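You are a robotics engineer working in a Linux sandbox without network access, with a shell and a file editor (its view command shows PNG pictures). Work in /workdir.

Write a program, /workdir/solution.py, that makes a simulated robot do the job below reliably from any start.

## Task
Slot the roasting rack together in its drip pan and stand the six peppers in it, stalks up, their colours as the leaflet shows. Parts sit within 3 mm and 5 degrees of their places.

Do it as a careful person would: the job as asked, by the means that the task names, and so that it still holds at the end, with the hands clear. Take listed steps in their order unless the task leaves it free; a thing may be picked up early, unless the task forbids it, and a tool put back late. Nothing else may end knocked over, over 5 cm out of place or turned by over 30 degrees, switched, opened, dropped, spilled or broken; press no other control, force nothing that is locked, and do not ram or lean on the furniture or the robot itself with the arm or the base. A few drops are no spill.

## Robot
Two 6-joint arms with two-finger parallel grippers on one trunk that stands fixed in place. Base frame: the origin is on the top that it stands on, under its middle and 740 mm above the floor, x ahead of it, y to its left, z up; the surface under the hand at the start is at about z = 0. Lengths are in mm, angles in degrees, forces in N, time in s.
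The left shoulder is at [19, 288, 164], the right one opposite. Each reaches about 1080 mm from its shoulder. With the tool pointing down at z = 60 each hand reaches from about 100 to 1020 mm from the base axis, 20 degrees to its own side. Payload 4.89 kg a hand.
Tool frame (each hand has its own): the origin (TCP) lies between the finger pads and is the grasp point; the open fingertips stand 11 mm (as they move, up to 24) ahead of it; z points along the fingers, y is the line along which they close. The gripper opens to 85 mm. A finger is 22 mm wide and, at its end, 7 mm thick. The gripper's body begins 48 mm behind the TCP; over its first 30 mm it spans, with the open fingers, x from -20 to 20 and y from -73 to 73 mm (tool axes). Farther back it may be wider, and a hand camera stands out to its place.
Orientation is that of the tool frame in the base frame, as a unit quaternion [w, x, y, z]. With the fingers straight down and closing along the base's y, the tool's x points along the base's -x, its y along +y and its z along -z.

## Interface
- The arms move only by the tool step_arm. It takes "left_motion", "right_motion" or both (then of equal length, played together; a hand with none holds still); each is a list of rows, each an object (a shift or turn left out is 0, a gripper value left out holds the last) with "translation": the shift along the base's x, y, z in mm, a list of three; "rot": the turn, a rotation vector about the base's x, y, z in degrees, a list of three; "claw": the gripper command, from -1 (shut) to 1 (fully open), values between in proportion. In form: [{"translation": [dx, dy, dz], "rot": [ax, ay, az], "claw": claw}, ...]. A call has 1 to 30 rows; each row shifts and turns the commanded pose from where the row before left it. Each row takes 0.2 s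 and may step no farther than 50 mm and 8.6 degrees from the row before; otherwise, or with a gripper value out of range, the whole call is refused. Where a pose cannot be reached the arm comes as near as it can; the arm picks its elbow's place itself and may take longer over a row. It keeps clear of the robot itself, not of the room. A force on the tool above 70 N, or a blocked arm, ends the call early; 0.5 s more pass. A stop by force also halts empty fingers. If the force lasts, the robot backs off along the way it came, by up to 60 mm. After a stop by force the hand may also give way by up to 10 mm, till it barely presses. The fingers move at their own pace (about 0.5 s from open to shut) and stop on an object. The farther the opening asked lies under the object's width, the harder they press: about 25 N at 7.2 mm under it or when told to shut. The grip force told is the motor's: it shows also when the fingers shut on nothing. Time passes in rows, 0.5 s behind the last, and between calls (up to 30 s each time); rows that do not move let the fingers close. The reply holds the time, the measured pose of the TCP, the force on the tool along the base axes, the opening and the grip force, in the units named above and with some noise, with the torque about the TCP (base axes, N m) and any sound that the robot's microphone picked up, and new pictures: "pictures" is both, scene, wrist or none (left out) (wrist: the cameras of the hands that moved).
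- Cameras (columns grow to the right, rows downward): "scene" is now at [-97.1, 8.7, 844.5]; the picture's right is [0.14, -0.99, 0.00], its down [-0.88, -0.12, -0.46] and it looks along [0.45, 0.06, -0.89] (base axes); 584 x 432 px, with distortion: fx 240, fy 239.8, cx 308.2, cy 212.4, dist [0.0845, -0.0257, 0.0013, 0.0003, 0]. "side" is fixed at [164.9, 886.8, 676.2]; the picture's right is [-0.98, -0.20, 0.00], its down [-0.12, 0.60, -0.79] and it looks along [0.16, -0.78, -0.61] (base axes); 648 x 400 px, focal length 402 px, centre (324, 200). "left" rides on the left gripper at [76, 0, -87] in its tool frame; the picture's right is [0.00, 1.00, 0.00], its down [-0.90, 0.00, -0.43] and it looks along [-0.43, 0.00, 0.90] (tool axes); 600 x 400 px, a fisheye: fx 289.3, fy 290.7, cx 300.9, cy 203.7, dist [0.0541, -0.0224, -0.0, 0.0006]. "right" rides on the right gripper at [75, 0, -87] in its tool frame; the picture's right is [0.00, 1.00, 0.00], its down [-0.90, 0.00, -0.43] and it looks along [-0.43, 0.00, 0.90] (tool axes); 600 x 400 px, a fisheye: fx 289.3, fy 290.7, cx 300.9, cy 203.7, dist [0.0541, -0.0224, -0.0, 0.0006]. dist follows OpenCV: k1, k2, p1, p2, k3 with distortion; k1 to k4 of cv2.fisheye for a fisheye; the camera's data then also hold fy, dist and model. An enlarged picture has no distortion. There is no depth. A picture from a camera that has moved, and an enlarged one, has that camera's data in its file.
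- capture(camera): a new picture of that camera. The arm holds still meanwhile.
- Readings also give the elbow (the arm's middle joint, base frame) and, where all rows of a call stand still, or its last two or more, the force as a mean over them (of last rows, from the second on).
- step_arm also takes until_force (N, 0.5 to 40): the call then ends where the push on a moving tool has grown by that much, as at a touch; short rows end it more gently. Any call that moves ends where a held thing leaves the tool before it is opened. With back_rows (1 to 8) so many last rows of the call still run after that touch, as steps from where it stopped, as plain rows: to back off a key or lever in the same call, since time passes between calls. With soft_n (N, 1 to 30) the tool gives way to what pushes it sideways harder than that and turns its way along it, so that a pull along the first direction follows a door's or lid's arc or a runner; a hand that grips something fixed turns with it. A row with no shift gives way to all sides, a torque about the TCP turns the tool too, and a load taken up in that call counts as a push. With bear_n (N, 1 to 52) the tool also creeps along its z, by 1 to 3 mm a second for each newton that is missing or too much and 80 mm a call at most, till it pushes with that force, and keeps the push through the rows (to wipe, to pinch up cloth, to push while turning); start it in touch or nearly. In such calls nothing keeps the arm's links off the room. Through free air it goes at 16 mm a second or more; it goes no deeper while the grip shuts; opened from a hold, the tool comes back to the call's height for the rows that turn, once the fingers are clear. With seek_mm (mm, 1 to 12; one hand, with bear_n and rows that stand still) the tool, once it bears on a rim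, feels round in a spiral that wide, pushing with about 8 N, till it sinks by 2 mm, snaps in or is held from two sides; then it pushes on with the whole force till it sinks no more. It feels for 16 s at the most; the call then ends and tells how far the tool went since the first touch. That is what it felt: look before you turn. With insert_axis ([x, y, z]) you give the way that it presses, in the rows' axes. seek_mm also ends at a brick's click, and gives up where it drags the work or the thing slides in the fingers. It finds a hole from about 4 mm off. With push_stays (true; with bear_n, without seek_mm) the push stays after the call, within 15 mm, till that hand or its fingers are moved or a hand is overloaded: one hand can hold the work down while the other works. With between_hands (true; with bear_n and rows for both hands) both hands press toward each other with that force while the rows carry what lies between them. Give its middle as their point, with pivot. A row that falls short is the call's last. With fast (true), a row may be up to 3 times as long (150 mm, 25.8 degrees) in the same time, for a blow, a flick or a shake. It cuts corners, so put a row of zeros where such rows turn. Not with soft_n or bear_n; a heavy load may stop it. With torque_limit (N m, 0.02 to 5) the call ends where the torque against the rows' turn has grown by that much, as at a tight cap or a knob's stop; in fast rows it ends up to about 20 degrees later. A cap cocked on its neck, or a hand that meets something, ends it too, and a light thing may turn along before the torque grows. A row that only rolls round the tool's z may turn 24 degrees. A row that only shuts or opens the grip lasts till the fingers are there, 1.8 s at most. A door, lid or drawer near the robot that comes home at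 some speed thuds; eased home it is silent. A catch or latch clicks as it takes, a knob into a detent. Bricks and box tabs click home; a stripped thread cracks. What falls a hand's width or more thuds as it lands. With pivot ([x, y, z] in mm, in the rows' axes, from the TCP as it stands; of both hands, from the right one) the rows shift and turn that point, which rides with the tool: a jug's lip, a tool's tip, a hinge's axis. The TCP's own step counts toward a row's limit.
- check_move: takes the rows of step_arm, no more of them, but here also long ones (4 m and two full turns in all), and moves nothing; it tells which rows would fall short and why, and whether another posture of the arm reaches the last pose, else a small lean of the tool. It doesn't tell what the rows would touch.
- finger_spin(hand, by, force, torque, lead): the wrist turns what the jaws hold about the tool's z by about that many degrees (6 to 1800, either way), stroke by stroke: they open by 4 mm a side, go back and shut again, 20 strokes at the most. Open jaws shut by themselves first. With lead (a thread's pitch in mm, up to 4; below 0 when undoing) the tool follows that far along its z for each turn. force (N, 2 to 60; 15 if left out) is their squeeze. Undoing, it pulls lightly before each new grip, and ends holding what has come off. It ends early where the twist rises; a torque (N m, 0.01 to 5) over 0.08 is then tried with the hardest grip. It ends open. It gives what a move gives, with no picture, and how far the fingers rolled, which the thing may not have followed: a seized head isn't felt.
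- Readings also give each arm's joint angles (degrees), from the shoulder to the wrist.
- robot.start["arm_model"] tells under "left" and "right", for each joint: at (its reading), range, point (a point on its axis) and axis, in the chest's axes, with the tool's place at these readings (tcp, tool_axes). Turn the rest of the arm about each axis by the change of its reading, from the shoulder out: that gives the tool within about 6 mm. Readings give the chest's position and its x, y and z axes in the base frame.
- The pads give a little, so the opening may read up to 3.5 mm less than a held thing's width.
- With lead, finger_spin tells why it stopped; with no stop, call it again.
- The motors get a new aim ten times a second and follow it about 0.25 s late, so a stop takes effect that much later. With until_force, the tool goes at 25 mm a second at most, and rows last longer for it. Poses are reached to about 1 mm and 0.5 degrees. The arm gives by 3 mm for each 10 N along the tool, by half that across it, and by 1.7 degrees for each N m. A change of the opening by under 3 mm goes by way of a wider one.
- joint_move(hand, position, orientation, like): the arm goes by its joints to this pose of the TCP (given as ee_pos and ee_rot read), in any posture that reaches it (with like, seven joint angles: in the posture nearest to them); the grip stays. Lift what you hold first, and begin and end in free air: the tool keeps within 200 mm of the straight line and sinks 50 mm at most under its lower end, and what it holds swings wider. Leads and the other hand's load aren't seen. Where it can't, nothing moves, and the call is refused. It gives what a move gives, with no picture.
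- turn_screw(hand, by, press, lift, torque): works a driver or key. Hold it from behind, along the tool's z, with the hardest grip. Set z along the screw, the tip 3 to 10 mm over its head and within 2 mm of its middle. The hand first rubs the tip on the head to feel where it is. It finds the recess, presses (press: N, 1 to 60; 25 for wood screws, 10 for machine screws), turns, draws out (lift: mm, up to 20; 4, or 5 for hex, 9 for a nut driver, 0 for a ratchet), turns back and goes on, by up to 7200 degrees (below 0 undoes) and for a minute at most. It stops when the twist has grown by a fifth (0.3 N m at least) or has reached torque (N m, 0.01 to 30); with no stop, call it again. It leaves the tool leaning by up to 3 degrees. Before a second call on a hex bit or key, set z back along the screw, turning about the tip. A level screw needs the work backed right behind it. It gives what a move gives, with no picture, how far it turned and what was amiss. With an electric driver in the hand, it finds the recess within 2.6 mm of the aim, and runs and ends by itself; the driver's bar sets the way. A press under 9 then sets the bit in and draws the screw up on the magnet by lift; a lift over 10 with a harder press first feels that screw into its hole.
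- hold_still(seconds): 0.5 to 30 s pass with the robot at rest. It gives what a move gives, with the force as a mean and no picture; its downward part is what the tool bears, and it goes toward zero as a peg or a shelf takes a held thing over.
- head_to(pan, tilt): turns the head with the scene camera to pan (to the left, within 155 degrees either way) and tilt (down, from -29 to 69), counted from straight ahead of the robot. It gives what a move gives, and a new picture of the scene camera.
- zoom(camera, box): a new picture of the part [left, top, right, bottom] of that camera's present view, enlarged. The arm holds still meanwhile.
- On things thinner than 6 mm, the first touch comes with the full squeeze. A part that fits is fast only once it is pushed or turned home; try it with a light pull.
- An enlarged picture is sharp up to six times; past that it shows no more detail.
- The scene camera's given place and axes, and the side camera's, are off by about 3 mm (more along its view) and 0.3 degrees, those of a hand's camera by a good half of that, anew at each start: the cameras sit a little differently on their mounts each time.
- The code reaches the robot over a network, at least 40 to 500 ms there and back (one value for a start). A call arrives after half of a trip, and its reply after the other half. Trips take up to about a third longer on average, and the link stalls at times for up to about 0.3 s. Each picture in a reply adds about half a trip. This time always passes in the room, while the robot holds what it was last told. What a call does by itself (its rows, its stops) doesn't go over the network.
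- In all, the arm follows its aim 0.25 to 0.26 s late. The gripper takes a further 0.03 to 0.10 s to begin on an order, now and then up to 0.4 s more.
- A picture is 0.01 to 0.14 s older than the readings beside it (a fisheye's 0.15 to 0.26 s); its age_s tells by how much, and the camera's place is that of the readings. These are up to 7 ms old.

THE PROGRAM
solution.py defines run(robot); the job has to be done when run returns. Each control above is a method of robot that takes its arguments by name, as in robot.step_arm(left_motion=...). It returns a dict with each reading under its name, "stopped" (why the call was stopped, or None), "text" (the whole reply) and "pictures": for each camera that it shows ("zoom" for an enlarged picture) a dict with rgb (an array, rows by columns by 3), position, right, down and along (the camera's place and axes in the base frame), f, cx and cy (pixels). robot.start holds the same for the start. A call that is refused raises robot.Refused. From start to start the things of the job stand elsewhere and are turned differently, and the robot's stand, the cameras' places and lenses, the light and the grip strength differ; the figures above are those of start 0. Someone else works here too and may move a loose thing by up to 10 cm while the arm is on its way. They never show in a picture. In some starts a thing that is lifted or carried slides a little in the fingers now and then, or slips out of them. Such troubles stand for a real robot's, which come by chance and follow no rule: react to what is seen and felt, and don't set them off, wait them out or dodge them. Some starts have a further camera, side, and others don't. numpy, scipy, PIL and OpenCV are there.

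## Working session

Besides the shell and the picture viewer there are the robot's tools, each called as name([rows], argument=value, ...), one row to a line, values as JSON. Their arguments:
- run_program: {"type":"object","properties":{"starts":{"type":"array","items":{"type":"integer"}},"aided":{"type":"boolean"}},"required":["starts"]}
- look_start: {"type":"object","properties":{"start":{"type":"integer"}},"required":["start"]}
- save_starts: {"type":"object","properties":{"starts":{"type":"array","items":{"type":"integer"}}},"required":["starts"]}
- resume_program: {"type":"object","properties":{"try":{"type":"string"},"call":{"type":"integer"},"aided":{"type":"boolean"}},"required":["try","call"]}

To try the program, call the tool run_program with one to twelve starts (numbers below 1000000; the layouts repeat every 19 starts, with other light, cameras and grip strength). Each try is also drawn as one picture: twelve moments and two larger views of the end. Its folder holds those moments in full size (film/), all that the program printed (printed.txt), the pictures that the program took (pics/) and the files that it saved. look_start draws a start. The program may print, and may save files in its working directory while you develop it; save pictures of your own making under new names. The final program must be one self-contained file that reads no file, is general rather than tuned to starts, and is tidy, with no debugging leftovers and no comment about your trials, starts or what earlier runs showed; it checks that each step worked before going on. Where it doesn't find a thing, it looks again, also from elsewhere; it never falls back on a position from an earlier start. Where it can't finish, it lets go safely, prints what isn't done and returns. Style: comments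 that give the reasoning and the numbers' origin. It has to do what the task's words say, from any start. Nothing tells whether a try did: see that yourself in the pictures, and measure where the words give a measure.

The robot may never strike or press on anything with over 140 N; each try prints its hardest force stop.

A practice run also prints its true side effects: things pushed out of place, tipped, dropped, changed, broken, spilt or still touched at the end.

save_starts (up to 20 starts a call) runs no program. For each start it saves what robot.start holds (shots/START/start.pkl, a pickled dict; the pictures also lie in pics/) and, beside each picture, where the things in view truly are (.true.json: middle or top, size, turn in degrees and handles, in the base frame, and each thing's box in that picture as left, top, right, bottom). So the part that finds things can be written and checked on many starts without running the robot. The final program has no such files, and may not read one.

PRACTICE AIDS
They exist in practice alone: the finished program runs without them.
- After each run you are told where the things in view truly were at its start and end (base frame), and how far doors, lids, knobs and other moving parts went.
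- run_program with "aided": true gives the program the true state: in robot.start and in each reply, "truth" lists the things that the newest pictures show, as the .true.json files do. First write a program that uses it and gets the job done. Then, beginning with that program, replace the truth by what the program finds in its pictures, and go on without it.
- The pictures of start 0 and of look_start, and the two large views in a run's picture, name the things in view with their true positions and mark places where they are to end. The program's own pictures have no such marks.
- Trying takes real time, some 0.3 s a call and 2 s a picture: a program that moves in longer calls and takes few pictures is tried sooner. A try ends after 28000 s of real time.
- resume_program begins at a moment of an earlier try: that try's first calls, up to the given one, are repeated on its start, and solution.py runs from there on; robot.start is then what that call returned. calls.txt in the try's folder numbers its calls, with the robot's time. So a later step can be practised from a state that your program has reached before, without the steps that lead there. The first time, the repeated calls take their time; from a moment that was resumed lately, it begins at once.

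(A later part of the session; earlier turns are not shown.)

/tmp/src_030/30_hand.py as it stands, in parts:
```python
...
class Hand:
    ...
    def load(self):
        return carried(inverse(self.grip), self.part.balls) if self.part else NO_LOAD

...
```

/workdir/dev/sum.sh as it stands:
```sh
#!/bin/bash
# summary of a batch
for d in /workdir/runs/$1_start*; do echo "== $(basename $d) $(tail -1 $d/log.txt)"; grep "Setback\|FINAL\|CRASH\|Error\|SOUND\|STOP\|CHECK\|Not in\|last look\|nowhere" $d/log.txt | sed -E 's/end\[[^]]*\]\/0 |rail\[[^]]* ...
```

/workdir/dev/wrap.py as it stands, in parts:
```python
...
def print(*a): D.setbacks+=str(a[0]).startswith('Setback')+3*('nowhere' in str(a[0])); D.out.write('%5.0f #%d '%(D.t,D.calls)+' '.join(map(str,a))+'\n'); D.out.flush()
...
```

run_program(starts=[412,413,414,415,416,417,418,419], aided=true)

```text
start 412: the program ran to its end; ended at 1999 s after 861 calls; force stops 0; side effects: none; picture: runs/034_start412/film.png
truly, at the start (base frame, mm): drip pan middle [308.0, 165.0, 13.0], turned -96.0 degrees; rack end middle [290.0, -10.0, 51.0], turned 0.0 degrees; rack rail middle [190.0, 455.0, 26.0], turned -90.0 degrees; rack end middle [290.0, -57.0, 51.0], turned 0.0 degrees; rack rail middle [238.0, 455.0, 26.0], turned -90.0 degrees; holed plate middle [340.0, 455.0, 24.0], turned -90.0 degrees; red pepper middle [348.0, -173.0, 24.0], turned -4.0 degrees; yellow pepper middle [232.0, -120.0, 24.0], turned 4.0 degrees; green pepper middle [232.0, -226.0, 24.0], turned 3.0 degrees; green pepper middle [348.0, -120.0, 24.0], turned -175.0 degrees; yellow pepper middle [348.0, -226.0, 24.0], turned 178.0 degrees; red pepper middle [232.0, -173.0, 24.0], turned 174.0 degrees; roasting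 rack leaflet middle [559.0, 207.0, 133.0], turned -91.0 degrees; pepper board middle [290.0, -125.0, 12.0], turned -90.0 degrees; blue dish cloth middle [281.0, -372.0, 19.0]; rack board middle [290.0, 455.0, 11.0], turned -90.0 degrees
truly, at the end (base frame, mm): drip pan middle [308.0, 165.0, 13.0], turned -96.0 degrees; rack end middle [297.0, 70.0, 46.0], turned -7.0 degrees; rack rail middle [361.0, 159.0, 49.0], turned -97.0 degrees; rack end middle [318.0, 259.0, 46.0], turned -6.0 degrees; rack rail middle [260.0, 447.0, 19.0], turned -90.0 degrees; holed plate middle [340.0, 455.0, 24.0], turned -90.0 degrees; red pepper middle [348.0, -173.0, 24.0], turned -5.0 degrees; yellow pepper middle [231.0, -144.0, 24.0], turned 82.0 degrees; green pepper middle [232.0, -226.0, 24.0], turned 2.0 degrees; green pepper middle [339.0, -126.0, 24.0], turned 137.0 degrees; yellow pepper middle [348.0, -226.0, 24.0], turned 178.0 degrees; red pepper middle [232.0, -173.0, 24.0], turned 175.0 degrees; rack board middle [290.0, 454.0, 11.0], turned -90.0 degrees; roasting rack leaflet middle [559.0, 207.0, 133.0], turned -91.0 degrees; red napkin middle [301.0, 709.0, 13.0]

start 413: the program ran to its end; ended at 1170 s after 560 calls; force stops 0; side effects: none; picture: runs/034_start413/film.png
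truly, at the start (base frame, mm): drip pan middle [272.0, 178.0, 13.0], turned -23.0 degrees; rack end middle [284.0, -8.0, 51.0], turned 1.0 degrees; rack rail middle [192.0, 464.0, 26.0], turned -93.0 degrees; rack end middle [285.0, -55.0, 51.0], turned 1.0 degrees; rack rail middle [240.0, 461.0, 26.0], turned -93.0 degrees; holed plate middle [342.0, 456.0, 24.0], turned -93.0 degrees; red pepper middle [346.0, -170.0, 24.0], turned -3.0 degrees; yellow pepper middle [229.0, -120.0, 24.0], turned 5.0 degrees; green pepper middle [231.0, -226.0, 24.0], turned 4.0 degrees; green pepper middle [345.0, -117.0, 24.0], turned -174.0 degrees; yellow pepper middle [347.0, -223.0, 24.0], turned 179.0 degrees; red pepper middle [230.0, -173.0, 24.0], turned 175.0 degrees; roasting rack leaflet middle [548.0, 145.0, 133.0], turned -93.0 degrees
truly, at the end (base frame, mm): drip pan middle [272.0, 178.0, 13.0], turned -23.0 degrees; rack end middle [184.0, 216.0, 46.0], turned 67.0 degrees; rack rail middle [251.0, 128.0, 49.0], turned 157.0 degrees; rack end middle [359.0, 141.0, 46.0], turned -113.0 degrees; rack rail middle [293.0, 228.0, 49.0], turned 157.0 degrees; holed plate middle [352.0, 452.0, 24.0], turned -95.0 degrees; red pepper middle [346.0, -170.0, 24.0], turned -4.0 degrees; yellow pepper middle [229.0, -120.0, 24.0], turned 4.0 degrees; green pepper middle [231.0, -225.0, 24.0], turned 3.0 degrees; green pepper middle [345.0, -117.0, 24.0], turned -175.0 degrees; yellow pepper middle [347.0, -223.0, 24.0], turned 178.0 degrees; red pepper middle [230.0, -173.0, 24.0], turned 174.0 degrees; pepper board middle [287.0, -123.0, 12.0], turned -89.0 degrees; roasting rack leaflet middle [548.0, 145.0, 133.0], turned -93.0 degrees; rack board middle [303.0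, 457.0, 11.0], turned -95.0 degrees

start 414: the program ran to its end; ended at 1994 s after 1191 calls; force stops 0; side effects: none; picture: runs/034_start414/film.png
truly, at the start (base frame, mm): drip pan middle [279.0, 173.0, 13.0], turned -98.0 degrees; rack end middle [285.0, -8.0, 51.0], turned 1.0 degrees; rack rail middle [190.0, 460.0, 26.0], turned -88.0 degrees; rack end middle [286.0, -55.0, 51.0], turned 1.0 degrees; rack rail middle [238.0, 462.0, 26.0], turned -88.0 degrees; holed plate middle [340.0, 466.0, 24.0], turned -88.0 degrees; red pepper middle [345.0, -171.0, 24.0], turned -3.0 degrees; yellow pepper middle [228.0, -119.0, 24.0], turned 5.0 degrees; green pepper middle [229.0, -225.0, 24.0], turned 4.0 degrees; green pepper middle [345.0, -118.0, 24.0], turned -174.0 degrees; yellow pepper middle [346.0, -224.0, 24.0], turned 179.0 degrees; red pepper middle [229.0, -172.0, 24.0], turned 175.0 degrees; roasting rack leaflet middle [544.0, 154.0, 133.0], turned -88.0 degrees; rack board middle [290.0, 464.0, 11.0], turned -88.0 degrees; pepper board middle [287.0, -123.0, 12.0], turned -89.0 degrees; blue dish cloth middle [281.0, -372.0, 19.0]
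truly, at the end (base frame, mm): drip pan middle [279.0, 174.0, 13.0], turned -98.0 degrees; rack end middle [292.0, 268.0, 46.0], turned 172.0 degrees; rack rail middle [332.0, 166.0, 49.0], turned -98.0 degrees; rack end middle [266.0, 80.0, 46.0], turned -8.0 degrees; rack rail middle [225.0, 181.0, 49.0], turned 82.0 degrees; holed plate middle [340.0, 466.0, 24.0], turned -88.0 degrees; red pepper middle [345.0, -171.0, 24.0], turned -25.0 degrees; yellow pepper middle [226.0, -144.0, 24.0], turned 87.0 degrees; green pepper middle [229.0, -225.0, 24.0], turned -15.0 degrees; green pepper middle [346.0, -132.0, 24.0], turned -159.0 degrees; yellow pepper middle [345.0, -224.0, 24.0], turned -164.0 degrees; red pepper middle [229.0, -173.0, 24.0], turned 175.0 degrees; roasting rack leaflet middle [544.0, 154.0, 133.0], turned -88.0 degrees; pepper board middle [287.0, -124.0, 12.0], turned -89.0 degrees; rack board middle [290.0, 464.0, 11.0], turned -88.0 degrees

start 415: the program ran to its end; ended at 1006 s after 512 calls; force stops 0; side effects: none; picture: runs/034_start415/film.png
truly, at the start (base frame, mm): drip pan middle [262.0, 178.0, 13.0], turned 89.0 degrees; rack end middle [290.0, -10.0, 51.0], turned 0.0 degrees; rack rail middle [192.0, 461.0, 26.0], turned -91.0 degrees; rack end middle [290.0, -57.0, 51.0], turned 0.0 degrees; rack rail middle [240.0, 461.0, 26.0], turned -91.0 degrees; holed plate middle [342.0, 460.0, 24.0], turned -91.0 degrees; red pepper middle [348.0, -173.0, 24.0], turned -4.0 degrees; yellow pepper middle [232.0, -120.0, 24.0], turned 4.0 degrees; green pepper middle [232.0, -226.0, 24.0], turned 3.0 degrees; green pepper middle [348.0, -120.0, 24.0], turned -175.0 degrees; yellow pepper middle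 [348.0, -226.0, 24.0], turned 178.0 degrees; red pepper middle [232.0, -173.0, 24.0], turned 174.0 degrees; roasting rack leaflet middle [559.0, 178.0, 133.0], turned -88.0 degrees; pepper board middle [290.0, -125.0, 12.0], turned -90.0 degrees; blue dish cloth middle [281.0, -372.0, 19.0]; rack board middle [292.0, 460.0, 11.0], turned -91.0 degrees
truly, at the end (base frame, mm): drip pan middle [262.0, 178.0, 13.0], turned 89.0 degrees; rack end middle [261.0, 83.0, 46.0], turned -1.0 degrees; rack rail middle [209.0, 178.0, 49.0], turned -91.0 degrees; rack end middle [263.0, 273.0, 46.0], turned -1.0 degrees; rack rail middle [316.0, 177.0, 49.0], turned -91.0 degrees; holed plate middle [343.0, 459.0, 24.0], turned -91.0 degrees; red pepper middle [348.0, -174.0, 24.0], turned -3.0 degrees; yellow pepper middle [228.0, -147.0, 24.0], turned 83.0 degrees; green pepper middle [232.0, -226.0, 24.0], turned 2.0 degrees; green pepper middle [353.0, -136.0, 24.0], turned 125.0 degrees; yellow pepper middle [348.0, -226.0, 24.0], turned 177.0 degrees; red pepper middle [231.0, -182.0, 24.0], turned -178.0 degrees; roasting rack leaflet middle [559.0, 178.0, 133.0], turned -88.0 degrees; pepper board middle [290.0, -125.0, 12.0], turned -90.0 degrees; rack board middle [293.0, 460.0, 11.0], turned -91.0 degrees

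start 416: the program ran to its end; ended at 1946 s after 899 calls; force stops 0; side effects: none; picture: runs/034_start416/film.png
truly, at the start (base frame, mm): drip pan middle [301.0, 118.0, 13.0], turned -155.0 degrees; rack end middle [340.0, -60.0, 51.0], turned 0.0 degrees; rack rail middle [228.0, 421.0, 26.0], turned -97.0 degrees; rack end middle [340.0, -107.0, 51.0], turned 0.0 degrees; rack rail middle [276.0, 414.0, 26.0], turned -97.0 degrees; holed plate middle [377.0, 401.0, 24.0], turned -97.0 degrees; red pepper middle [398.0, -223.0, 24.0], turned -4.0 degrees; yellow pepper middle [282.0, -170.0, 24.0], turned 4.0 degrees; green pepper middle [282.0, -276.0, 24.0], turned 3.0 degrees; green pepper middle [398.0, -170.0, 24.0], turned -175.0 degrees; yellow pepper middle [398.0, -276.0, 24.0], turned 178.0 degrees; red pepper middle [282.0, -223.0, 24.0], turned 174.0 degrees; roasting rack leaflet middle [607.0, 98.0, 133.0], turned -91.0 degrees; blue dish cloth middle [331.0, -422.0, 19.0]; pepper board middle [340.0, -175.0, 12.0], turned -90.0 degrees
truly, at the end (base frame, mm): drip pan middle [301.0, 118.0, 13.0], turned -155.0 degrees; rack end middle [215.0, 77.0, 46.0], turned -65.0 degrees; rack rail middle [228.0, 421.0, 26.0], turned -97.0 degrees; rack end middle [325.0, -158.0, 18.0], turned 0.0 degrees; rack rail middle [276.0, 414.0, 26.0], turned -97.0 degrees; holed plate middle [377.0, 401.0, 24.0], turned -97.0 degrees; red pepper middle [398.0, -226.0, 24.0], turned 26.0 degrees; yellow pepper middle [279.0, -196.0, 24.0], turned 80.0 degrees; green pepper middle [282.0, -276.0, 24.0], turned 6.0 degrees; green pepper middle [401.0, -191.0, 24.0], turned 107.0 degrees; yellow pepper middle [398.0, -276.0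, 24.0], turned 172.0 degrees; red pepper middle [280.0, -227.0, 24.0], turned -157.0 degrees; pepper board middle [340.0, -175.0, 12.0], turned -90.0 degrees; roasting rack leaflet middle [607.0, 98.0, 133.0], turned -91.0 degrees; blue dish cloth middle [331.0, -422.0, 19.0]

start 417: the program ran to its end; ended at 736 s after 406 calls; force stops 0; side effects: none; picture: runs/034_start417/film.png
truly, at the start (base frame, mm): drip pan middle [237.0, 188.0, 13.0], turned -180.0 degrees; rack end middle [290.0, -10.0, 51.0], turned 0.0 degrees; rack rail middle [186.0, 459.0, 26.0], turned -87.0 degrees; rack end middle [290.0, -57.0, 51.0], turned 0.0 degrees; rack rail middle [234.0, 461.0, 26.0], turned -87.0 degrees; holed plate middle [391.0, 507.0, 24.0], turned 174.0 degrees; red pepper middle [348.0, -173.0, 24.0], turned -4.0 degrees; yellow pepper middle [232.0, -120.0, 24.0], turned 4.0 degrees; green pepper middle [232.0, -226.0, 24.0], turned 3.0 degrees; green pepper middle [348.0, -120.0, 24.0], turned -175.0 degrees; yellow pepper middle [348.0, -226.0, 24.0], turned 178.0 degrees; red pepper middle [232.0, -173.0, 24.0], turned 174.0 degrees; roasting rack leaflet middle [540.0, 172.0, 133.0], turned -87.0 degrees; pepper board middle [290.0, -125.0, 12.0], turned -90.0 degrees; blue dish cloth middle [281.0, -372.0, 19.0]
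truly, at the end (base frame, mm): drip pan middle [237.0, 188.0, 13.0], turned -180.0 degrees; rack end middle [143.0, 188.0, 46.0], turned 90.0 degrees; rack rail middle [238.0, 134.0, 49.0], turned 0.0 degrees; rack end middle [333.0, 188.0, 46.0], turned 90.0 degrees; rack rail middle [237.0, 242.0, 49.0], turned -180.0 degrees; holed plate middle [485.0, 502.0, 24.0], turned 172.0 degrees; red pepper middle [348.0, -174.0, 24.0], turned 14.0 degrees; yellow pepper middle [232.0, -121.0, 24.0], turned 22.0 degrees; green pepper middle [232.0, -227.0, 24.0], turned 23.0 degrees; green pepper middle [348.0, -121.0, 24.0], turned 162.0 degrees; yellow pepper middle [348.0, -227.0, 24.0], turned 153.0 degrees; red pepper middle [232.0, -174.0, 24.0], turned 147.0 degrees; rack board middle [379.0, 463.0, 11.0], turned -90.0 degrees; pepper board middle [290.0, -126.0, 12.0], turned -90.0 degrees; roasting rack leaflet middle [580.0, 158.0, 133.0], turned -97.0 degrees

start 418: the program ran to its end; ended at 960 s after 489 calls; force stops 0; side effects: none; picture: runs/034_start418/film.png
truly, at the start (base frame, mm): drip pan middle [341.0, 107.0, 13.0], turned -89.0 degrees; rack end middle [340.0, -60.0, 51.0], turned 0.0 degrees; rack rail middle [228.0, 405.0, 26.0], turned -94.0 degrees; rack end middle [340.0, -107.0, 51.0], turned 0.0 degrees; rack rail middle [276.0, 401.0, 26.0], turned -94.0 degrees; holed plate middle [378.0, 395.0, 24.0], turned -94.0 degrees; red pepper middle [398.0, -223.0, 24.0], turned -4.0 degrees; yellow pepper middle [282.0, -170.0, 24.0], turned 4.0 degrees; green pepper middle [282.0, -276.0, 24.0], turned 3.0 degrees; green pepper middle [398.0, -170.0, 24.0], turned -175.0 degrees; yellow pepper middle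 [398.0, -276.0, 24.0], turned 178.0 degrees; red pepper middle [282.0, -223.0, 24.0], turned 174.0 degrees; roasting rack leaflet middle [611.0, 139.0, 133.0], turned -90.0 degrees; blue dish cloth middle [331.0, -422.0, 19.0]; pepper board middle [340.0, -175.0, 12.0], turned -90.0 degrees; rack board middle [328.0, 398.0, 11.0], turned -94.0 degrees
truly, at the end (base frame, mm): drip pan middle [341.0, 107.0, 13.0], turned -89.0 degrees; rack end middle [339.0, 202.0, 46.0], turned 1.0 degrees; rack rail middle [395.0, 107.0, 49.0], turned -89.0 degrees; rack end middle [341.0, 12.0, 46.0], turned -179.0 degrees; rack rail middle [286.0, 106.0, 49.0], turned -89.0 degrees; holed plate middle [376.0, 395.0, 24.0], turned -94.0 degrees; red pepper middle [398.0, -223.0, 24.0], turned -4.0 degrees; yellow pepper middle [268.0, -186.0, 24.0], turned 62.0 degrees; green pepper middle [282.0, -276.0, 24.0], turned 3.0 degrees; green pepper middle [398.0, -170.0, 24.0], turned -175.0 degrees; yellow pepper middle [398.0, -276.0, 24.0], turned 178.0 degrees; red pepper middle [282.0, -242.0, 24.0], turned 98.0 degrees; roasting rack leaflet middle [611.0, 139.0, 133.0], turned -90.0 degrees; rack board middle [325.0, 398.0, 11.0], turned -94.0 degrees; pepper board middle [340.0, -175.0, 12.0], turned -90.0 degrees

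start 419: the program ran to its end; ended at 1027 s after 505 calls; force stops 0; side effects: none; picture: runs/034_start419/film.png
truly, at the start (base frame, mm): drip pan middle [339.0, 125.0, 13.0], turned -1.0 degrees; rack end middle [340.0, -60.0, 51.0], turned 0.0 degrees; rack rail middle [240.0, 405.0, 26.0], turned -90.0 degrees; rack end middle [340.0, -107.0, 51.0], turned 0.0 degrees; rack rail middle [288.0, 405.0, 26.0], turned -90.0 degrees; holed plate middle [415.0, 406.0, 24.0], turned 92.0 degrees; red pepper middle [398.0, -223.0, 24.0], turned -4.0 degrees; yellow pepper middle [282.0, -170.0, 24.0], turned 4.0 degrees; green pepper middle [282.0, -276.0, 24.0], turned 3.0 degrees; green pepper middle [398.0, -170.0, 24.0], turned -175.0 degrees; yellow pepper middle [398.0, -276.0, 24.0], turned 178.0 degrees; red pepper middle [282.0, -223.0, 24.0], turned 174.0 degrees; roasting rack leaflet middle [605.0, 155.0, 133.0], turned -91.0 degrees; blue dish cloth middle [331.0, -422.0, 19.0]; pepper board middle [340.0, -175.0, 12.0], turned -90.0 degrees; rack board middle [340.0, 405.0, 11.0], turned -90.0 degrees
truly, at the end (base frame, mm): drip pan middle [339.0, 125.0, 13.0], turned -1.0 degrees; rack end middle [244.0, 128.0, 46.0], turned 89.0 degrees; rack rail middle [340.0, 180.0, 49.0], turned 179.0 degrees; rack end middle [434.0, 124.0, 46.0], turned 89.0 degrees; rack rail middle [338.0, 72.0, 49.0], turned 178.0 degrees; holed plate middle [415.0, 406.0, 24.0], turned 92.0 degrees; red pepper middle [398.0, -223.0, 24.0], turned -4.0 degrees; yellow pepper middle [266.0, -186.0, 24.0], turned 60.0 degrees; green pepper middle [282.0, -276.0, 24.0], turned 3.0 degrees; green pepper middle [398.0, -170.0, 24.0], turned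 -175.0 degrees; yellow pepper middle [398.0, -276.0, 24.0], turned 178.0 degrees; red pepper middle [282.0, -223.0, 24.0], turned 174.0 degrees; roasting rack leaflet middle [605.0, 155.0, 133.0], turned -91.0 degrees; rack board middle [340.0, 405.0, 11.0], turned -90.0 degrees; pepper board middle [340.0, -175.0, 12.0], turned -90.0 degrees
```

```bash
cd /workdir; dev/sum.sh 034 150 | grep -v "^ *File\|Traceback\|raise\|KeyError\|CRASH" | cut -c1-150
```

```text
== 034_start412  1999 #861 cpu 633
 155 #89 Setback: the end has slipped out of the right hand.
 378 #219 Setback: the end has slipped out of the right hand.
 502 #295 Setback: the rail has slipped out of the right hand.
 688 #391 Setback: no rail lay so that it could be gripped.
 771 #422 Setback: no rail lay so that it could be gripped.
 845 #448 Setback: no rail lay so that it could be gripped.
 906 #472 Setback: no rail lay so that it could be gripped.
 993 #499 Setback: no rail lay so that it could be gripped.
 1079 #526 Setback: no rail lay so that it could be gripped.
 1164 #552 Setback: no rail lay so that it could be gripped.
 1245 #578 Setback: no rail lay so that it could be gripped.
 1344 #616 Setback: no rail lay so that it could be gripped.
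 1428 #643 Setback: no rail lay so that it could be gripped.
 1492 #668 Setback: no rail lay so that it could be gripped.
 1562 #695 Setback: no rail lay so that it could be gripped.
 1635 #721 Setback: no rail lay so that it could be gripped.
 1701 #746 Setback: no rail lay so that it could be gripped.
 1765 #771 Setback: no rail lay so that it could be gripped.
 1834 #796 Setback: no rail lay so that it could be gripped.
 1924 #834 Setback: no rail lay so that it could be gripped.
 1999 #861 Setback: no rail lay so that it could be gripped.
== 034_start413  1169 #560 cpu 291
 156 #88 Setback: the end has slipped out of the left hand.
 294 #169 Setback: the end has slipped out of the left hand.
 489 #273 Setback: the rail has slipped out of the right hand.
 608 #322 Setback: the left hand finds no view of the rail.
 632 #325 Setback: the left hand finds no view of the rail.
 655 #328 Setback: the left hand finds no view of the rail.
 680 #331 Setback: the left hand finds no view of the rail.
 848 #411 Setback: the rail has slipped out of the left hand.
 956 #455 Setback: the left hand was stopped: it fell short.
 971 #463 Setback: the rail is not where it was.
== 034_start414  1994 #1191 cpu 292
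 172 #89 Setback: the end has slipped out of the right hand.
 285 #148 Setback: the end has slid too far for this hand-over.
 428 #218 Setback: the end has slipped out of the right hand.
 712 #372 Setback: the rail has slipped out of the right hand.
 957 #486 Setback: the rail has slipped out of the left hand.
 1262 #678 Setback: the rail does not go in.
 1433 #814 Setback: the rail does not go in.
 1588 #942 Setback: the rail does not go in.
 1758 #1078 Setback: the rail does not go in.
== 034_start415  1005 #512 cpu 165
 184 #93 Setback: the end has slipped out of the right hand.
 493 #256 Setback: the end has slipped out of the right hand.
 630 #331 Setback: the rail has slipped out of the right hand.
 828 #424 Setback: the rail has slipped out of the left hand.
== 034_start416  1946 #899 cpu 564
 153 #87 Setback: the end has slipped out of the left hand.
 231 #126 STOP stopped in row 7 (right hand): the held thing left the tool; the commanded pose is now the measured one [422.8, -93.0, 124.1] [0.1, 0.4
 231 #126 Setback: the end has slipped out of the right hand.
 305 #167 Setback: the left hand did not close on the end.
 552 #306 Setback: the end has slipped out of the left hand.
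 697 #381 Setback: no end lay so that it could be gripped.
 748 #405 Setback: no end lay so that it could be gripped.
 810 #430 Setback: no end lay so that it could be gripped.
 862 #454 Setback: no end lay so that it could be gripped.
 936 #481 Setback: no end lay so that it could be gripped.
 1003 #506 Setback: no end lay so that it could be gripped.
 1069 #531 Setback: no end lay so that it could be gripped.
 1230 #596 Setback: no end lay so that it could be gripped.
 1292 #622 Setback: no end lay so that it could be gripped.
 1350 #646 Setback: no end lay so that it could be gripped.
 1416 #671 Setback: no end lay so that it could be gripped.
 1552 #725 Setback: no end lay so that it could be gripped.
 1614 #752 Setback: no end lay so that it could be gripped.
 1748 #808 Setback: no end lay so that it could be gripped.
 1813 #835 Setback: no end lay so that it could be gripped.
 1888 #873 Setback: no end lay so that it could be gripped.
 1946 #899 Setback: no end lay so that it could be gripped.
== 034_start417   736 #406 cpu 118
 161 #89 Setback: the end has slipped out of the left hand.
 305 #174 Setback: the end has slipped out of the left hand.
 456 #262 Setback: the rail has slipped out of the right hand.
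== 034_start418   960 #489 cpu 139
 172 #90 Setback: the end has slipped out of the right hand.
 415 #218 Setback: the end has slipped out of the right hand.
 621 #328 Setback: the rail has slipped out of the right hand.
 806 #418 Setback: the rail has slipped out of the left hand.
== 034_start419  1026 #505 cpu 144
 180 #88 Setback: the end has slipped out of the left hand.
 352 #178 Setback: the end has slipped out of the left hand.
 609 #308 Setback: the rail has slipped out of the right hand.
 806 #399 Setback: the rail has slipped out of the right hand.
```

```bash
cd /workdir; cat runs/034_start417/log.txt | cut -c1-170 | grep -v "creep False" | sed -n 18,140p
```

```text
  127 #74  take end left cost 10 at [290.6 -10.6  50.9] tip [-0.8  0.0 42.0] dir [ 3.4  0.0 -9.4]  cpu 18
  145 #79      fit81 take end s0.70 n244 moved[-0.8  0.5 -0.0] err[-0.3 -0.1 -0.2] yaw-0.2 lean0.2/0
  154 #84    gripped w=4.0
  156 #86 EVENT letting fall at [289.4 -14.9  72.3]
  161 #89 Setback: the end has slipped out of the left hand.
  162 #90   locate end
  217 #117      fit147 sightings end s0.74 n473 moved[-0.0 -0.0 -0.1] err[ 0.7 -0.2 -0.3] yaw-0.1 lean0.2/0
  217 #117      fit148 sightings end s0.74 n473 moved[ 0.0 -0.1  0.0] err[ 0.7 -0.2 -0.3] yaw-0.1 lean0.2/0
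  217 #117   board rack board at [287.4 461.0  11.5]
  217 #117   board pepper board err[ 0.0  0.4 -0.5] yaw-0.1 lean0.0/0
  217 #117   located end True err[ 0.7 -0.2 -0.3] yaw-0.1 lean0.2/0
  225 #119  take end left cost 0 at [294.7 -15.2  64.7] tip [ 0.0  0.0 38.4] dir [  0.0   0.0 -10.0]  cpu 36
  232 #124      fit168 take end s0.64 n244 moved[ 0.0  0.3 -0.1] err[ 0.7  0.1 -0.4] yaw-0.1 lean0.2/0
  240 #129    gripped w=4.1
  242 #130  insert left end
  256 #138      fit171(1) measure end s0.69 n269 moved[-0.0 -0.6 -0.8] 0.2deg err[ 0.4  0.0 -1.1] yaw0.1 lean0.5/0
  264 #144      touch f4 short 19.9 [-0.4, -0.1, -1.4]
  265 #147      fit174(1) measure end s0.70 n260 moved[0.1 0.0 0.1] 0.1deg err[-0.1  0.3 -1.3] yaw0.0 lean0.1/0
  270 #148      touch f4 short 1.8 [0.0, -0.4, 0.0]
  271 #151      fit177(1) measure end s0.68 n242 moved[ 0.1  0.5 -0.1] 0.1deg err[-0.4  0.5 -1.0] yaw-0.0 lean0.2/0
  271 #151    lower True height -1.0 w=4.1
  278 #157      fit180 sits end s0.74 n275 moved[ 0.1 -0.3 -1.0] err[-0.1  0.4 -1.0] yaw0.0 lean0.3/0
  278 #157  ==> accept end True
  284 #159  take end left cost 0 at [290.6 -57.3  50.9] tip [ 0.0  0.0 38.4] dir [  0.0   0.0 -10.0]  cpu 39
  290 #164      fit181 take end s0.71 n254 moved[-0.6  0.3 -0.1] err[-0.0  0.0 -0.1] yaw-0.2 lean0.4/0
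  298 #169    gripped w=4.0
  301 #171 EVENT letting fall at [293.2 -63.9  98.0]
  305 #174 Setback: the end has slipped out of the left hand.
  305 #174   locate end
  363 #201      fit259 sightings end s0.77 n483 moved[-0.1 -0.1 -0.4] err[ 0.6  0.1 -0.7] yaw0.3 lean0.1/0
  363 #201      fit261 sightings end s0.77 n483 moved[-0.8  0.6 11.1] err[ 0.6  0.1 -0.8] yaw0.3 lean0.1/0
  363 #201   board rack board at [286.8 461.0  11.5]
  363 #201   board pepper board err[-0.3  0.7 -0.5] yaw-0.1 lean0.0/0
  363 #201   located end True err[ 0.6  0.1 -0.7] yaw0.3 lean0.1/0
  370 #203  take end left cost 0 at [279.6 -63.9  64.3] tip [ 0.0  0.0 38.4] dir [  0.0   0.0 -10.0]  cpu 59
  377 #208      fit277 take end s0.67 n248 moved[-0.0  0.2 -0.1] err[ 0.6  0.3 -0.8] yaw0.2 lean0.1/0
  386 #213    gripped w=4.1
  388 #214  insert left end
  403 #222      fit280(1) measure end s0.60 n268 moved[-0.0 -0.8 -0.1] 0.4deg err[ 0.2 -0.7 -0.9] yaw-0.3 lean0.7/0
  412 #228      touch f4 short 17.4 [-0.1, 0.6, -0.5]
  413 #231      fit283(1) measure end s0.67 n240 moved[ 0.1  0.3 -0.0] 0.1deg err[-0.2 -0.8 -0.8] yaw-0.2 lean0.2/0
  414 #232      touch f4 short 17.2 [-0.2, 0.8, -0.5]
  415 #235      fit286(1) measure end s0.66 n240 moved[ 0.0  0.0 -0.0] 0.0deg err[-0.2 -0.7 -0.2] yaw-0.2 lean0.2/0
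  420 #236      touch f7 short 2.1 [-0.5, -0.7, 0.9]
  421 #239      fit289(1) measure end s0.65 n227 moved[ 0.1 -0.1  0.0] 0.2deg err[ 0.2 -0.5 -0.5] yaw0.0 lean0.5/1
  421 #239    lower True height -0.5 w=4.1
  427 #245      fit292 sits end s0.68 n292 moved[-0.5 -0.2 -0.2] err[ 0.4 -0.4 -0.2] yaw-0.0 lean0.2/0
  427 #245  ==> accept end True
  434 #247  take rail right cost 8 at [235.0 461.6  25.9] tip [ 0.0  0.0 17.9] dir [  0.0   0.0 -10.0]  cpu 66
  440 #252      fit293 take rail s0.84 n166 moved[-0.7  0.9 -0.0] err[ 0.2  1.5 -0.1] yaw-0.6 lean0.6/0
  448 #257    gripped w=3.9
  452 #259 EVENT letting fall at [236.7 457.1  77.3]
  456 #262 Setback: the rail has slipped out of the right hand.
  456 #262   locate rail
  535 #293      fit392 sightings rail s0.81 n407 moved[ 0.2  0.2 -0.1] err[-0.4  0.7 -1.5] yaw0.3 lean0.5/0
  535 #293      fit394 sightings rail s0.81 n407 moved[ 0.0  0.2 -0.0] err[-0.4  0.7 -1.5] yaw0.3 lean0.5/0
  535 #293      fit396 sightings rail s0.81 n407 moved[0.1 0.2 0.1] err[-0.4  0.7 -1.5] yaw0.2 lean0.5/0
  535 #293      fit398 sightings rail s0.81 n407 moved[0.3 0.2 0.1] err[-0.4  0.7 -1.5] yaw0.3 lean0.5/0
  535 #293      fit400 sightings rail s0.81 n407 moved[ 1.6  0.2 -0.2] err[-0.4  0.7 -1.5] yaw0.3 lean0.5/0
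  535 #293      fit402 sightings rail s0.81 n407 moved[ 3.4  0.1 -0.4] err[-0.4  0.7 -1.5] yaw0.3 lean0.5/0
  535 #293      fit404 sightings rail s0.63 n415 moved[ 0.0 -1.6 -0.1] !!err[ 0.3 24.7 -1.6] yaw0.2 lean0.5/0
  535 #293      fit406 sightings rail s0.60 n413 moved[ 0.2 -2.1  0.5] !!err[ 0.7 33.2 -1.5] yaw0.2 lean0.4/0
  535 #293   board rack board !!err[ 0.8 -3.0  0.5] yaw-0.1 lean0.0/0
  535 #293   board pepper board at [ 289.7 -125.3   11.5]
  535 #293   located rail True err[-0.4  0.7 -1.5] yaw0.3 lean0.5/0
  547 #295  take rail right cost 0 at [236.6 455.7  36.5] tip [0.0 0.0 7.4] dir [  0.0   0.0 -10.0]  cpu 93
  555 #300      fit418 take rail s0.82 n166 moved[ 0.5 -0.3 -0.0] err[ 0.1  0.4 -1.5] yaw0.3 lean0.4/0
  564 #305    gripped w=4.1
  566 #306  insert right rail
  587 #314      fit438(17) measure rail s0.57 n201 moved[ 1.9 -0.7  0.0] 0.2deg err[ 1.7 -0.2 -0.3] yaw-0.1 lean0.5/0
  592 #318      fit442(2) measure rail s0.67 n185 moved[ 0.3 -0.1 -0.5] 0.1deg err[ 1.9 -0.9 -1.0] yaw-0.1 lean0.2/0
  606 #328      fit443 follow_pan pan s0.67 n418 moved[-1.7 -0.2  0.0] err[-0.9 -0.4 -0.5] yaw-0.0 lean0.0/0
  606 #328      fit446(2) measure rail s0.74 n136 moved[-0.7 -0.2  0.5] 0.2deg err[ 1.7 -0.3 -0.6] yaw-0.0 lean0.4/0
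  606 #328    lower True height -0.6 w=4.1
  612 #334      fit447 follow_pan pan s0.67 n679 moved[2.2 0.0 0.0] err[ 1.4 -0.4 -0.5] yaw0.0 lean0.0/0
  612 #334      fit449 sits rail s0.82 n189 moved[ 0.6  0.1 -0.7] err[ 0.9 -0.3 -0.7] yaw-0.1 lean0.4/0
  612 #334  ==> accept rail True
  624 #336  take rail left cost 61 at [186.6 460.1  25.9] tip [61.8  0.0 15.0] dir [-7.7  0.0 -6.4]  cpu 110
  635 #342      fit450 take rail s0.70 n192 moved[-0.7 -1.4  0.0] err[-1.1 -0.2 -0.1] yaw-0.6 lean2.6/0
  643 #347    gripped w=3.8
  646 #349 EVENT letting fall at [181.0 455.5  49.6]
  656 #355  hand_over left rail
  667 #363      fit467(17) measure rail s0.59 n253 moved[ -0.2 -15.7 -14.0] 0.7deg err[0.1 0.4 0.7] yaw-0.1 lean6.9/7
  667 #363  take rail right cost 8 at [380.1 383.4 125.7] tip [-0.6  0.0 10.1] dir [ 2.6  0.0 -9.7]  cpu 113
  676 #368      fit469(2) measure rail s0.60 n160 moved[ 0.1 -0.8  1.3] 2.9deg err[ 0.2 -0.4  2.0] yaw-0.1 lean9.8/7
  685 #373    gripped w=4.2
  690 #376  insert right rail
  711 #386      fit471 follow_pan pan s0.68 n849 moved[-1.2  0.2  0.0] err[ 0.2 -0.2 -0.5] yaw0.1 lean0.0/0
  711 #386      fit474(2) measure rail s0.70 n235 moved[-1.9 -0.3 -2.1] 2.5deg err[-0.0  0.1 -0.5] yaw0.2 lean2.5/3
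  715 #390      fit478(2) measure rail s0.75 n238 moved[ 0.0 -0.1 -0.1] 0.4deg err[-0.8  0.2 -0.1] yaw0.2 lean0.0/1
  729 #397      touch f4 short 3.3 [-0.7, -0.2, 0.4]
  730 #400      fit482(2) measure rail s0.81 n176 moved[ 0.3 -0.1  0.2] 0.2deg err[-0.2 -0.1 -0.2] yaw0.2 lean0.2/1
  730 #400    lower True height -0.2 w=4.2
  736 #406      fit485 sits rail s0.87 n214 moved[ 0.5 -0.2 -0.5] err[-0.2 -0.4 -0.5] yaw-0.0 lean1.3/0
  736 #406  ==> accept rail True
  736 #406 RAILS DONE
  736 #406 CRASH Traceback (most recent call last):
  File "solution.py", line 2518, in run
    _run(P)
    ~~~~^^^
  File "solution.py", line 2404, in run
    job.build()
    ~~~~~~~~~^^
  File "solution.py", line 2394, in build
    if all(self.fill(*step) for step in self.steps(holes=())) and self.shop.pan.pose is not None:
       ~~~^^^^^^^^^^^^^^^^^^^^^^^^^^^^^^^^^^^^^^^^^^^^^^^^^^^
  File "solution.py", line 2394, in <genexpr>
    if all(self.fill(*step) for step in self.steps(holes=())) and self.shop.pan.pose is not None:
           ~~~~~~~~~^^^^^^^
  File "solution.py", line 2388, in fill
    self.persist(functools.partial(self.advance, name, seat), functools.partial(shop.is_filled, seat), 20)
    ~~~~~~~~~~~~^^^^^^^^^^^^^^^^^^^^^^^^^^^^^^^^^^^^^^^^^^^^^^^^^^^^^^^^^^^^^^^^^^^^^^^^^^^^^^^^^^^^^^^^^^
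  File "solution.py", line 2343, in persist
    action()
    ~~~~~~^^
  File "solution.py", line 2451, in g
    b=before(*a,**k) if before else None
      ~~~~~~^^^^^^^^
  File "solution.py", line 2533, in _stage
    if k>3: print('RAILS DONE'); raise KeyError('done')
                                 ^^^^^^^^^^^^^^^^^^^^^^
KeyError: 'done'
```

View /workdir/runs/034_start417/film.png

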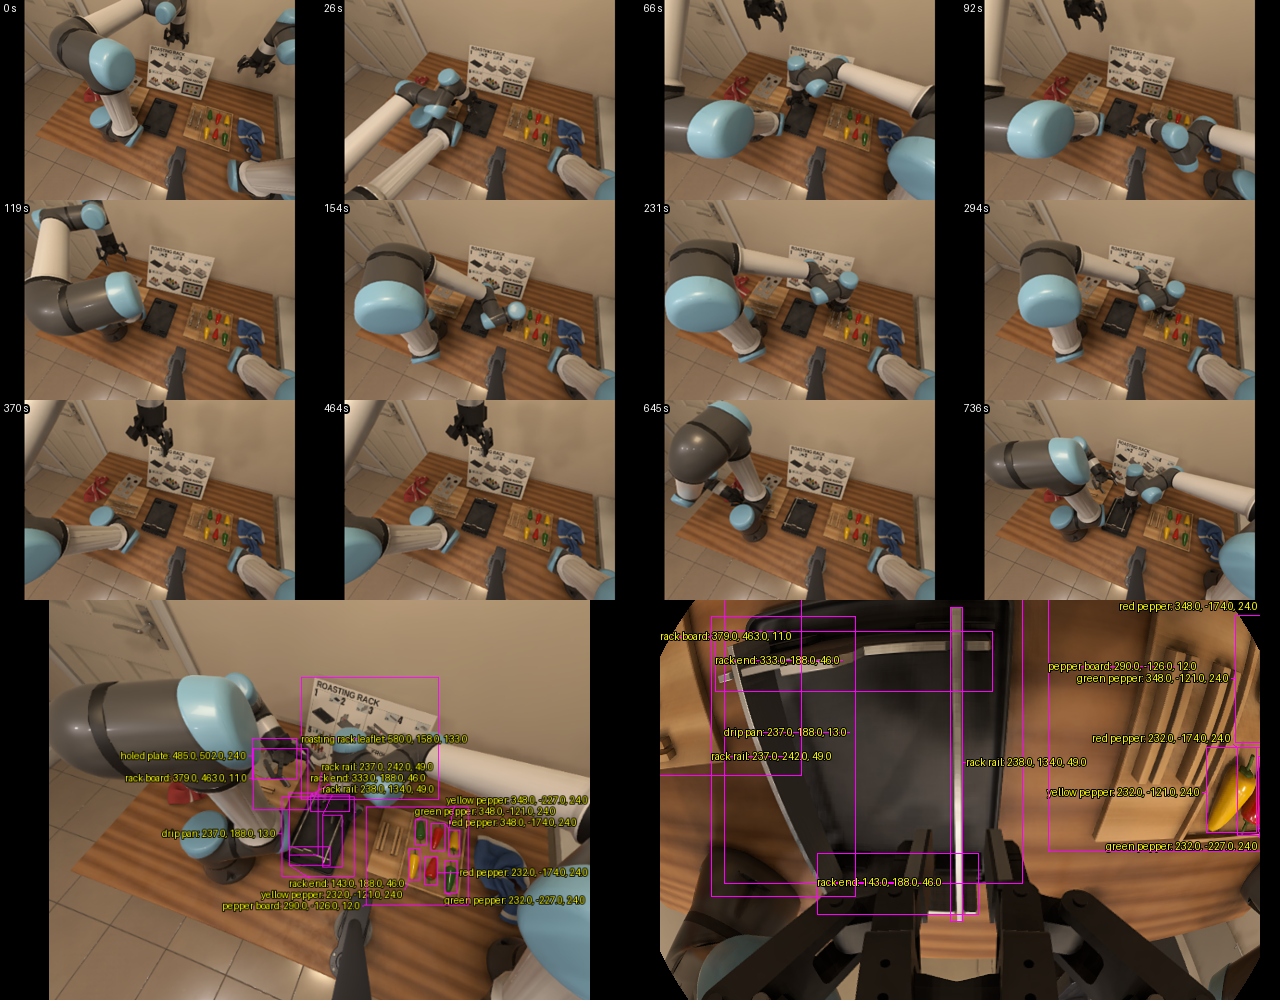

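```bash
cd /workdir; ls runs/034_start417/ runs/034_start417/film; ls runs/034_start417/pics | grep png | tail -32; python3 - <<'P'
import pickle,numpy as np
L=pickle.load(open('runs/034_start417/log.pkl','rb'))
for m in L['moves']:
    if 335<=m[0]<=378: print(m[0],round(m[1]),m[2],m[3],m[4],m[5],m[6],m[7],m[8])
P
```

```text
runs/034_start417/:
calls.txt
film
film.png
log.pkl
log.txt
pics
printed.txt
solution.py

runs/034_start417/film:
00_0s.png
01_26s.png
02_66s.png
03_92s.png
04_119s.png
05_154s.png
06_231s.png
07_294s.png
08_370s.png
09_464s.png
10_645s.png
11_736s.png
289_right.png
290_zoom.png
309_left.png
314_left.png
319_left.png
325_zoom.png
330_zoom.png
334_zoom.png
341_right.png
342_zoom.png
356_right.png
357_zoom.png
360_right.png
361_zoom.png
370_right.png
371_zoom.png
377_right.png
378_zoom.png
385_left.png
386_zoom.png
407_left.png
408_zoom.png
412_right.png
413_zoom.png
431_right.png
432_zoom.png
435_right.png
436_zoom.png
446_right.png
447_zoom.png
452_right.png
453_zoom.png
336 624 right 27 None [361.2, -346.1, 514.6] 85.5 [-0.2, -0.3, 0.3] None
338 631 left 30 None [216.9, 516.0, 85.7] 24.1 [-0.6, -0.2, 0.2] None
339 634 left 9 None [183.0, 577.3, 69.6] 24.1 [-0.5, 0.2, 0.3] None
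340 635 left 2 None [183.0, 577.3, 69.6] 24.1 [0.1, 0.2, 0.2] None
343 636 left 2 None [183.3, 576.5, 70.6] 24.1 [0.5, 0.6, -0.2] None
344 638 left 9 8.0 [182.8, 556.5, 53.4] 24.1 [0.6, 0.2, -0.2] None
345 640 left 6 8.0 [182.3, 543.5, 43.8] 24.1 [1.6, -0.1, -0.1] None
346 642 left 3 8.0 [182.7, 538.5, 39.2] 24.1 [-0.3, 0.3, -0.6] None
347 643 left 4 None [182.7, 538.3, 39.4] 3.8 [0.6, 0.0, -0.8] None
348 645 left 4 None [183.2, 537.2, 63.2] 3.8 [-0.1, -0.3, -1.0] None
349 646 left 3 None [176.8, 534.6, 58.6] 3.8 [-1.0, -0.1, -1.3] None
350 647 left 4 None [176.9, 534.6, 58.6] 24.0 [0.2, -0.3, 0.2] None
351 648 left 2 None [175.9, 547.4, 67.4] 24.0 [0.8, 0.5, 0.9] None
352 650 left 4 None [175.9, 547.4, 67.3] 3.7 [-0.1, -0.2, -0.5] None
353 651 left 3 None [183.3, 539.6, 66.6] 3.7 [-2.7, 3.3, 14.0] None
354 654 left 11 None [282.4, 538.1, 63.3] 4.1 [-7.1, 1.0, 1.1] None
355 656 left 5 None [282.9, 538.6, 94.3] 3.8 [0.4, -0.3, -0.6] None
357 659 left 11 None [380.5, 478.7, 142.3] 3.8 [0.3, 0.3, -1.3] None
359 665 right 25 None [274.0, 237.0, 288.2] 85.5 [0.1, -1.5, 0.6] None
360 666 right 2 None [274.0, 237.0, 288.3] 85.5 [-0.5, 0.0, 0.0] None
361 667 left 2 None [380.5, 478.8, 142.3] 3.8 [-0.4, -0.5, -0.6] None
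365 675 right 26 None [380.8, 372.3, 192.7] 24.4 [0.6, 0.0, -0.3] None
366 676 right 2 None [380.8, 372.3, 192.7] 24.4 [0.6, -0.2, 0.6] None
369 678 right 4 None [381.3, 374.6, 194.1] 24.4 [0.6, -0.6, 0.0] None
370 680 right 9 8.0 [380.9, 377.5, 167.8] 24.4 [0.2, 0.5, 0.6] None
371 682 right 6 8.0 [380.1, 378.8, 152.3] 24.4 [0.2, -0.2, -0.3] None
372 683 right 3 8.0 [380.5, 378.6, 142.6] 24.4 [-0.5, 0.6, -0.1] None
373 685 right 4 None [380.5, 378.6, 143.1] 4.2 [-0.6, 0.0, 0.9] None
374 686 left 4 None [380.5, 478.8, 142.1] 8.0 [-0.1, 0.1, -0.2] None
375 688 left 4 None [380.5, 478.8, 142.0] 24.0 [0.4, -0.7, -0.2] None
376 690 left 6 None [380.9, 521.1, 169.7] 24.0 [0.1, -0.2, 0.0] None
378 697 left 28 None [285.3, 205.6, 511.7] 85.3 [-1.0, 0.1, 0.2] None
```

```bash
cd /workdir; cat > dev/moved.py <<'P'
import pickle,glob,sys,numpy as np
for pat in sys.argv[1:]:
  for d in sorted(glob.glob(f'/workdir/runs/{pat}*')):
    try: L=pickle.load(open(d+'/log.pkl','rb'))
    except Exception: continue
    first,out={}, {}
    for p in L['pics']:
        for t in p.get('truth') or []:
            if t['name'].endswith(('pepper','end','rail','plate')): continue
            f=first.setdefault(t['name'],t); e=np.linalg.norm(np.subtract(t['centre'],f['centre']))
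            if e>3 and e>out.get(t['name'],(0,))[0]+2: out[t['name']]=(round(e),p['call'])
    if first: print(d.split('/')[-1],out)
P
python3 dev/moved.py 02[0-9] 03 | awk '{ if ($2=="{}") n++; else print } END {print n" unmoved"}'
```

```text
029_start201 {'pepper board': (11, 749)}
033_start401 {'pepper board': (22, 1138)}
033_start411 {'pepper board': (16, 1208)}
034_start413 {'rack board': (11, 462)}
034_start417 {'rack board': (93, 362), 'roasting rack leaflet': (42, 362)}
63 unmoved
```

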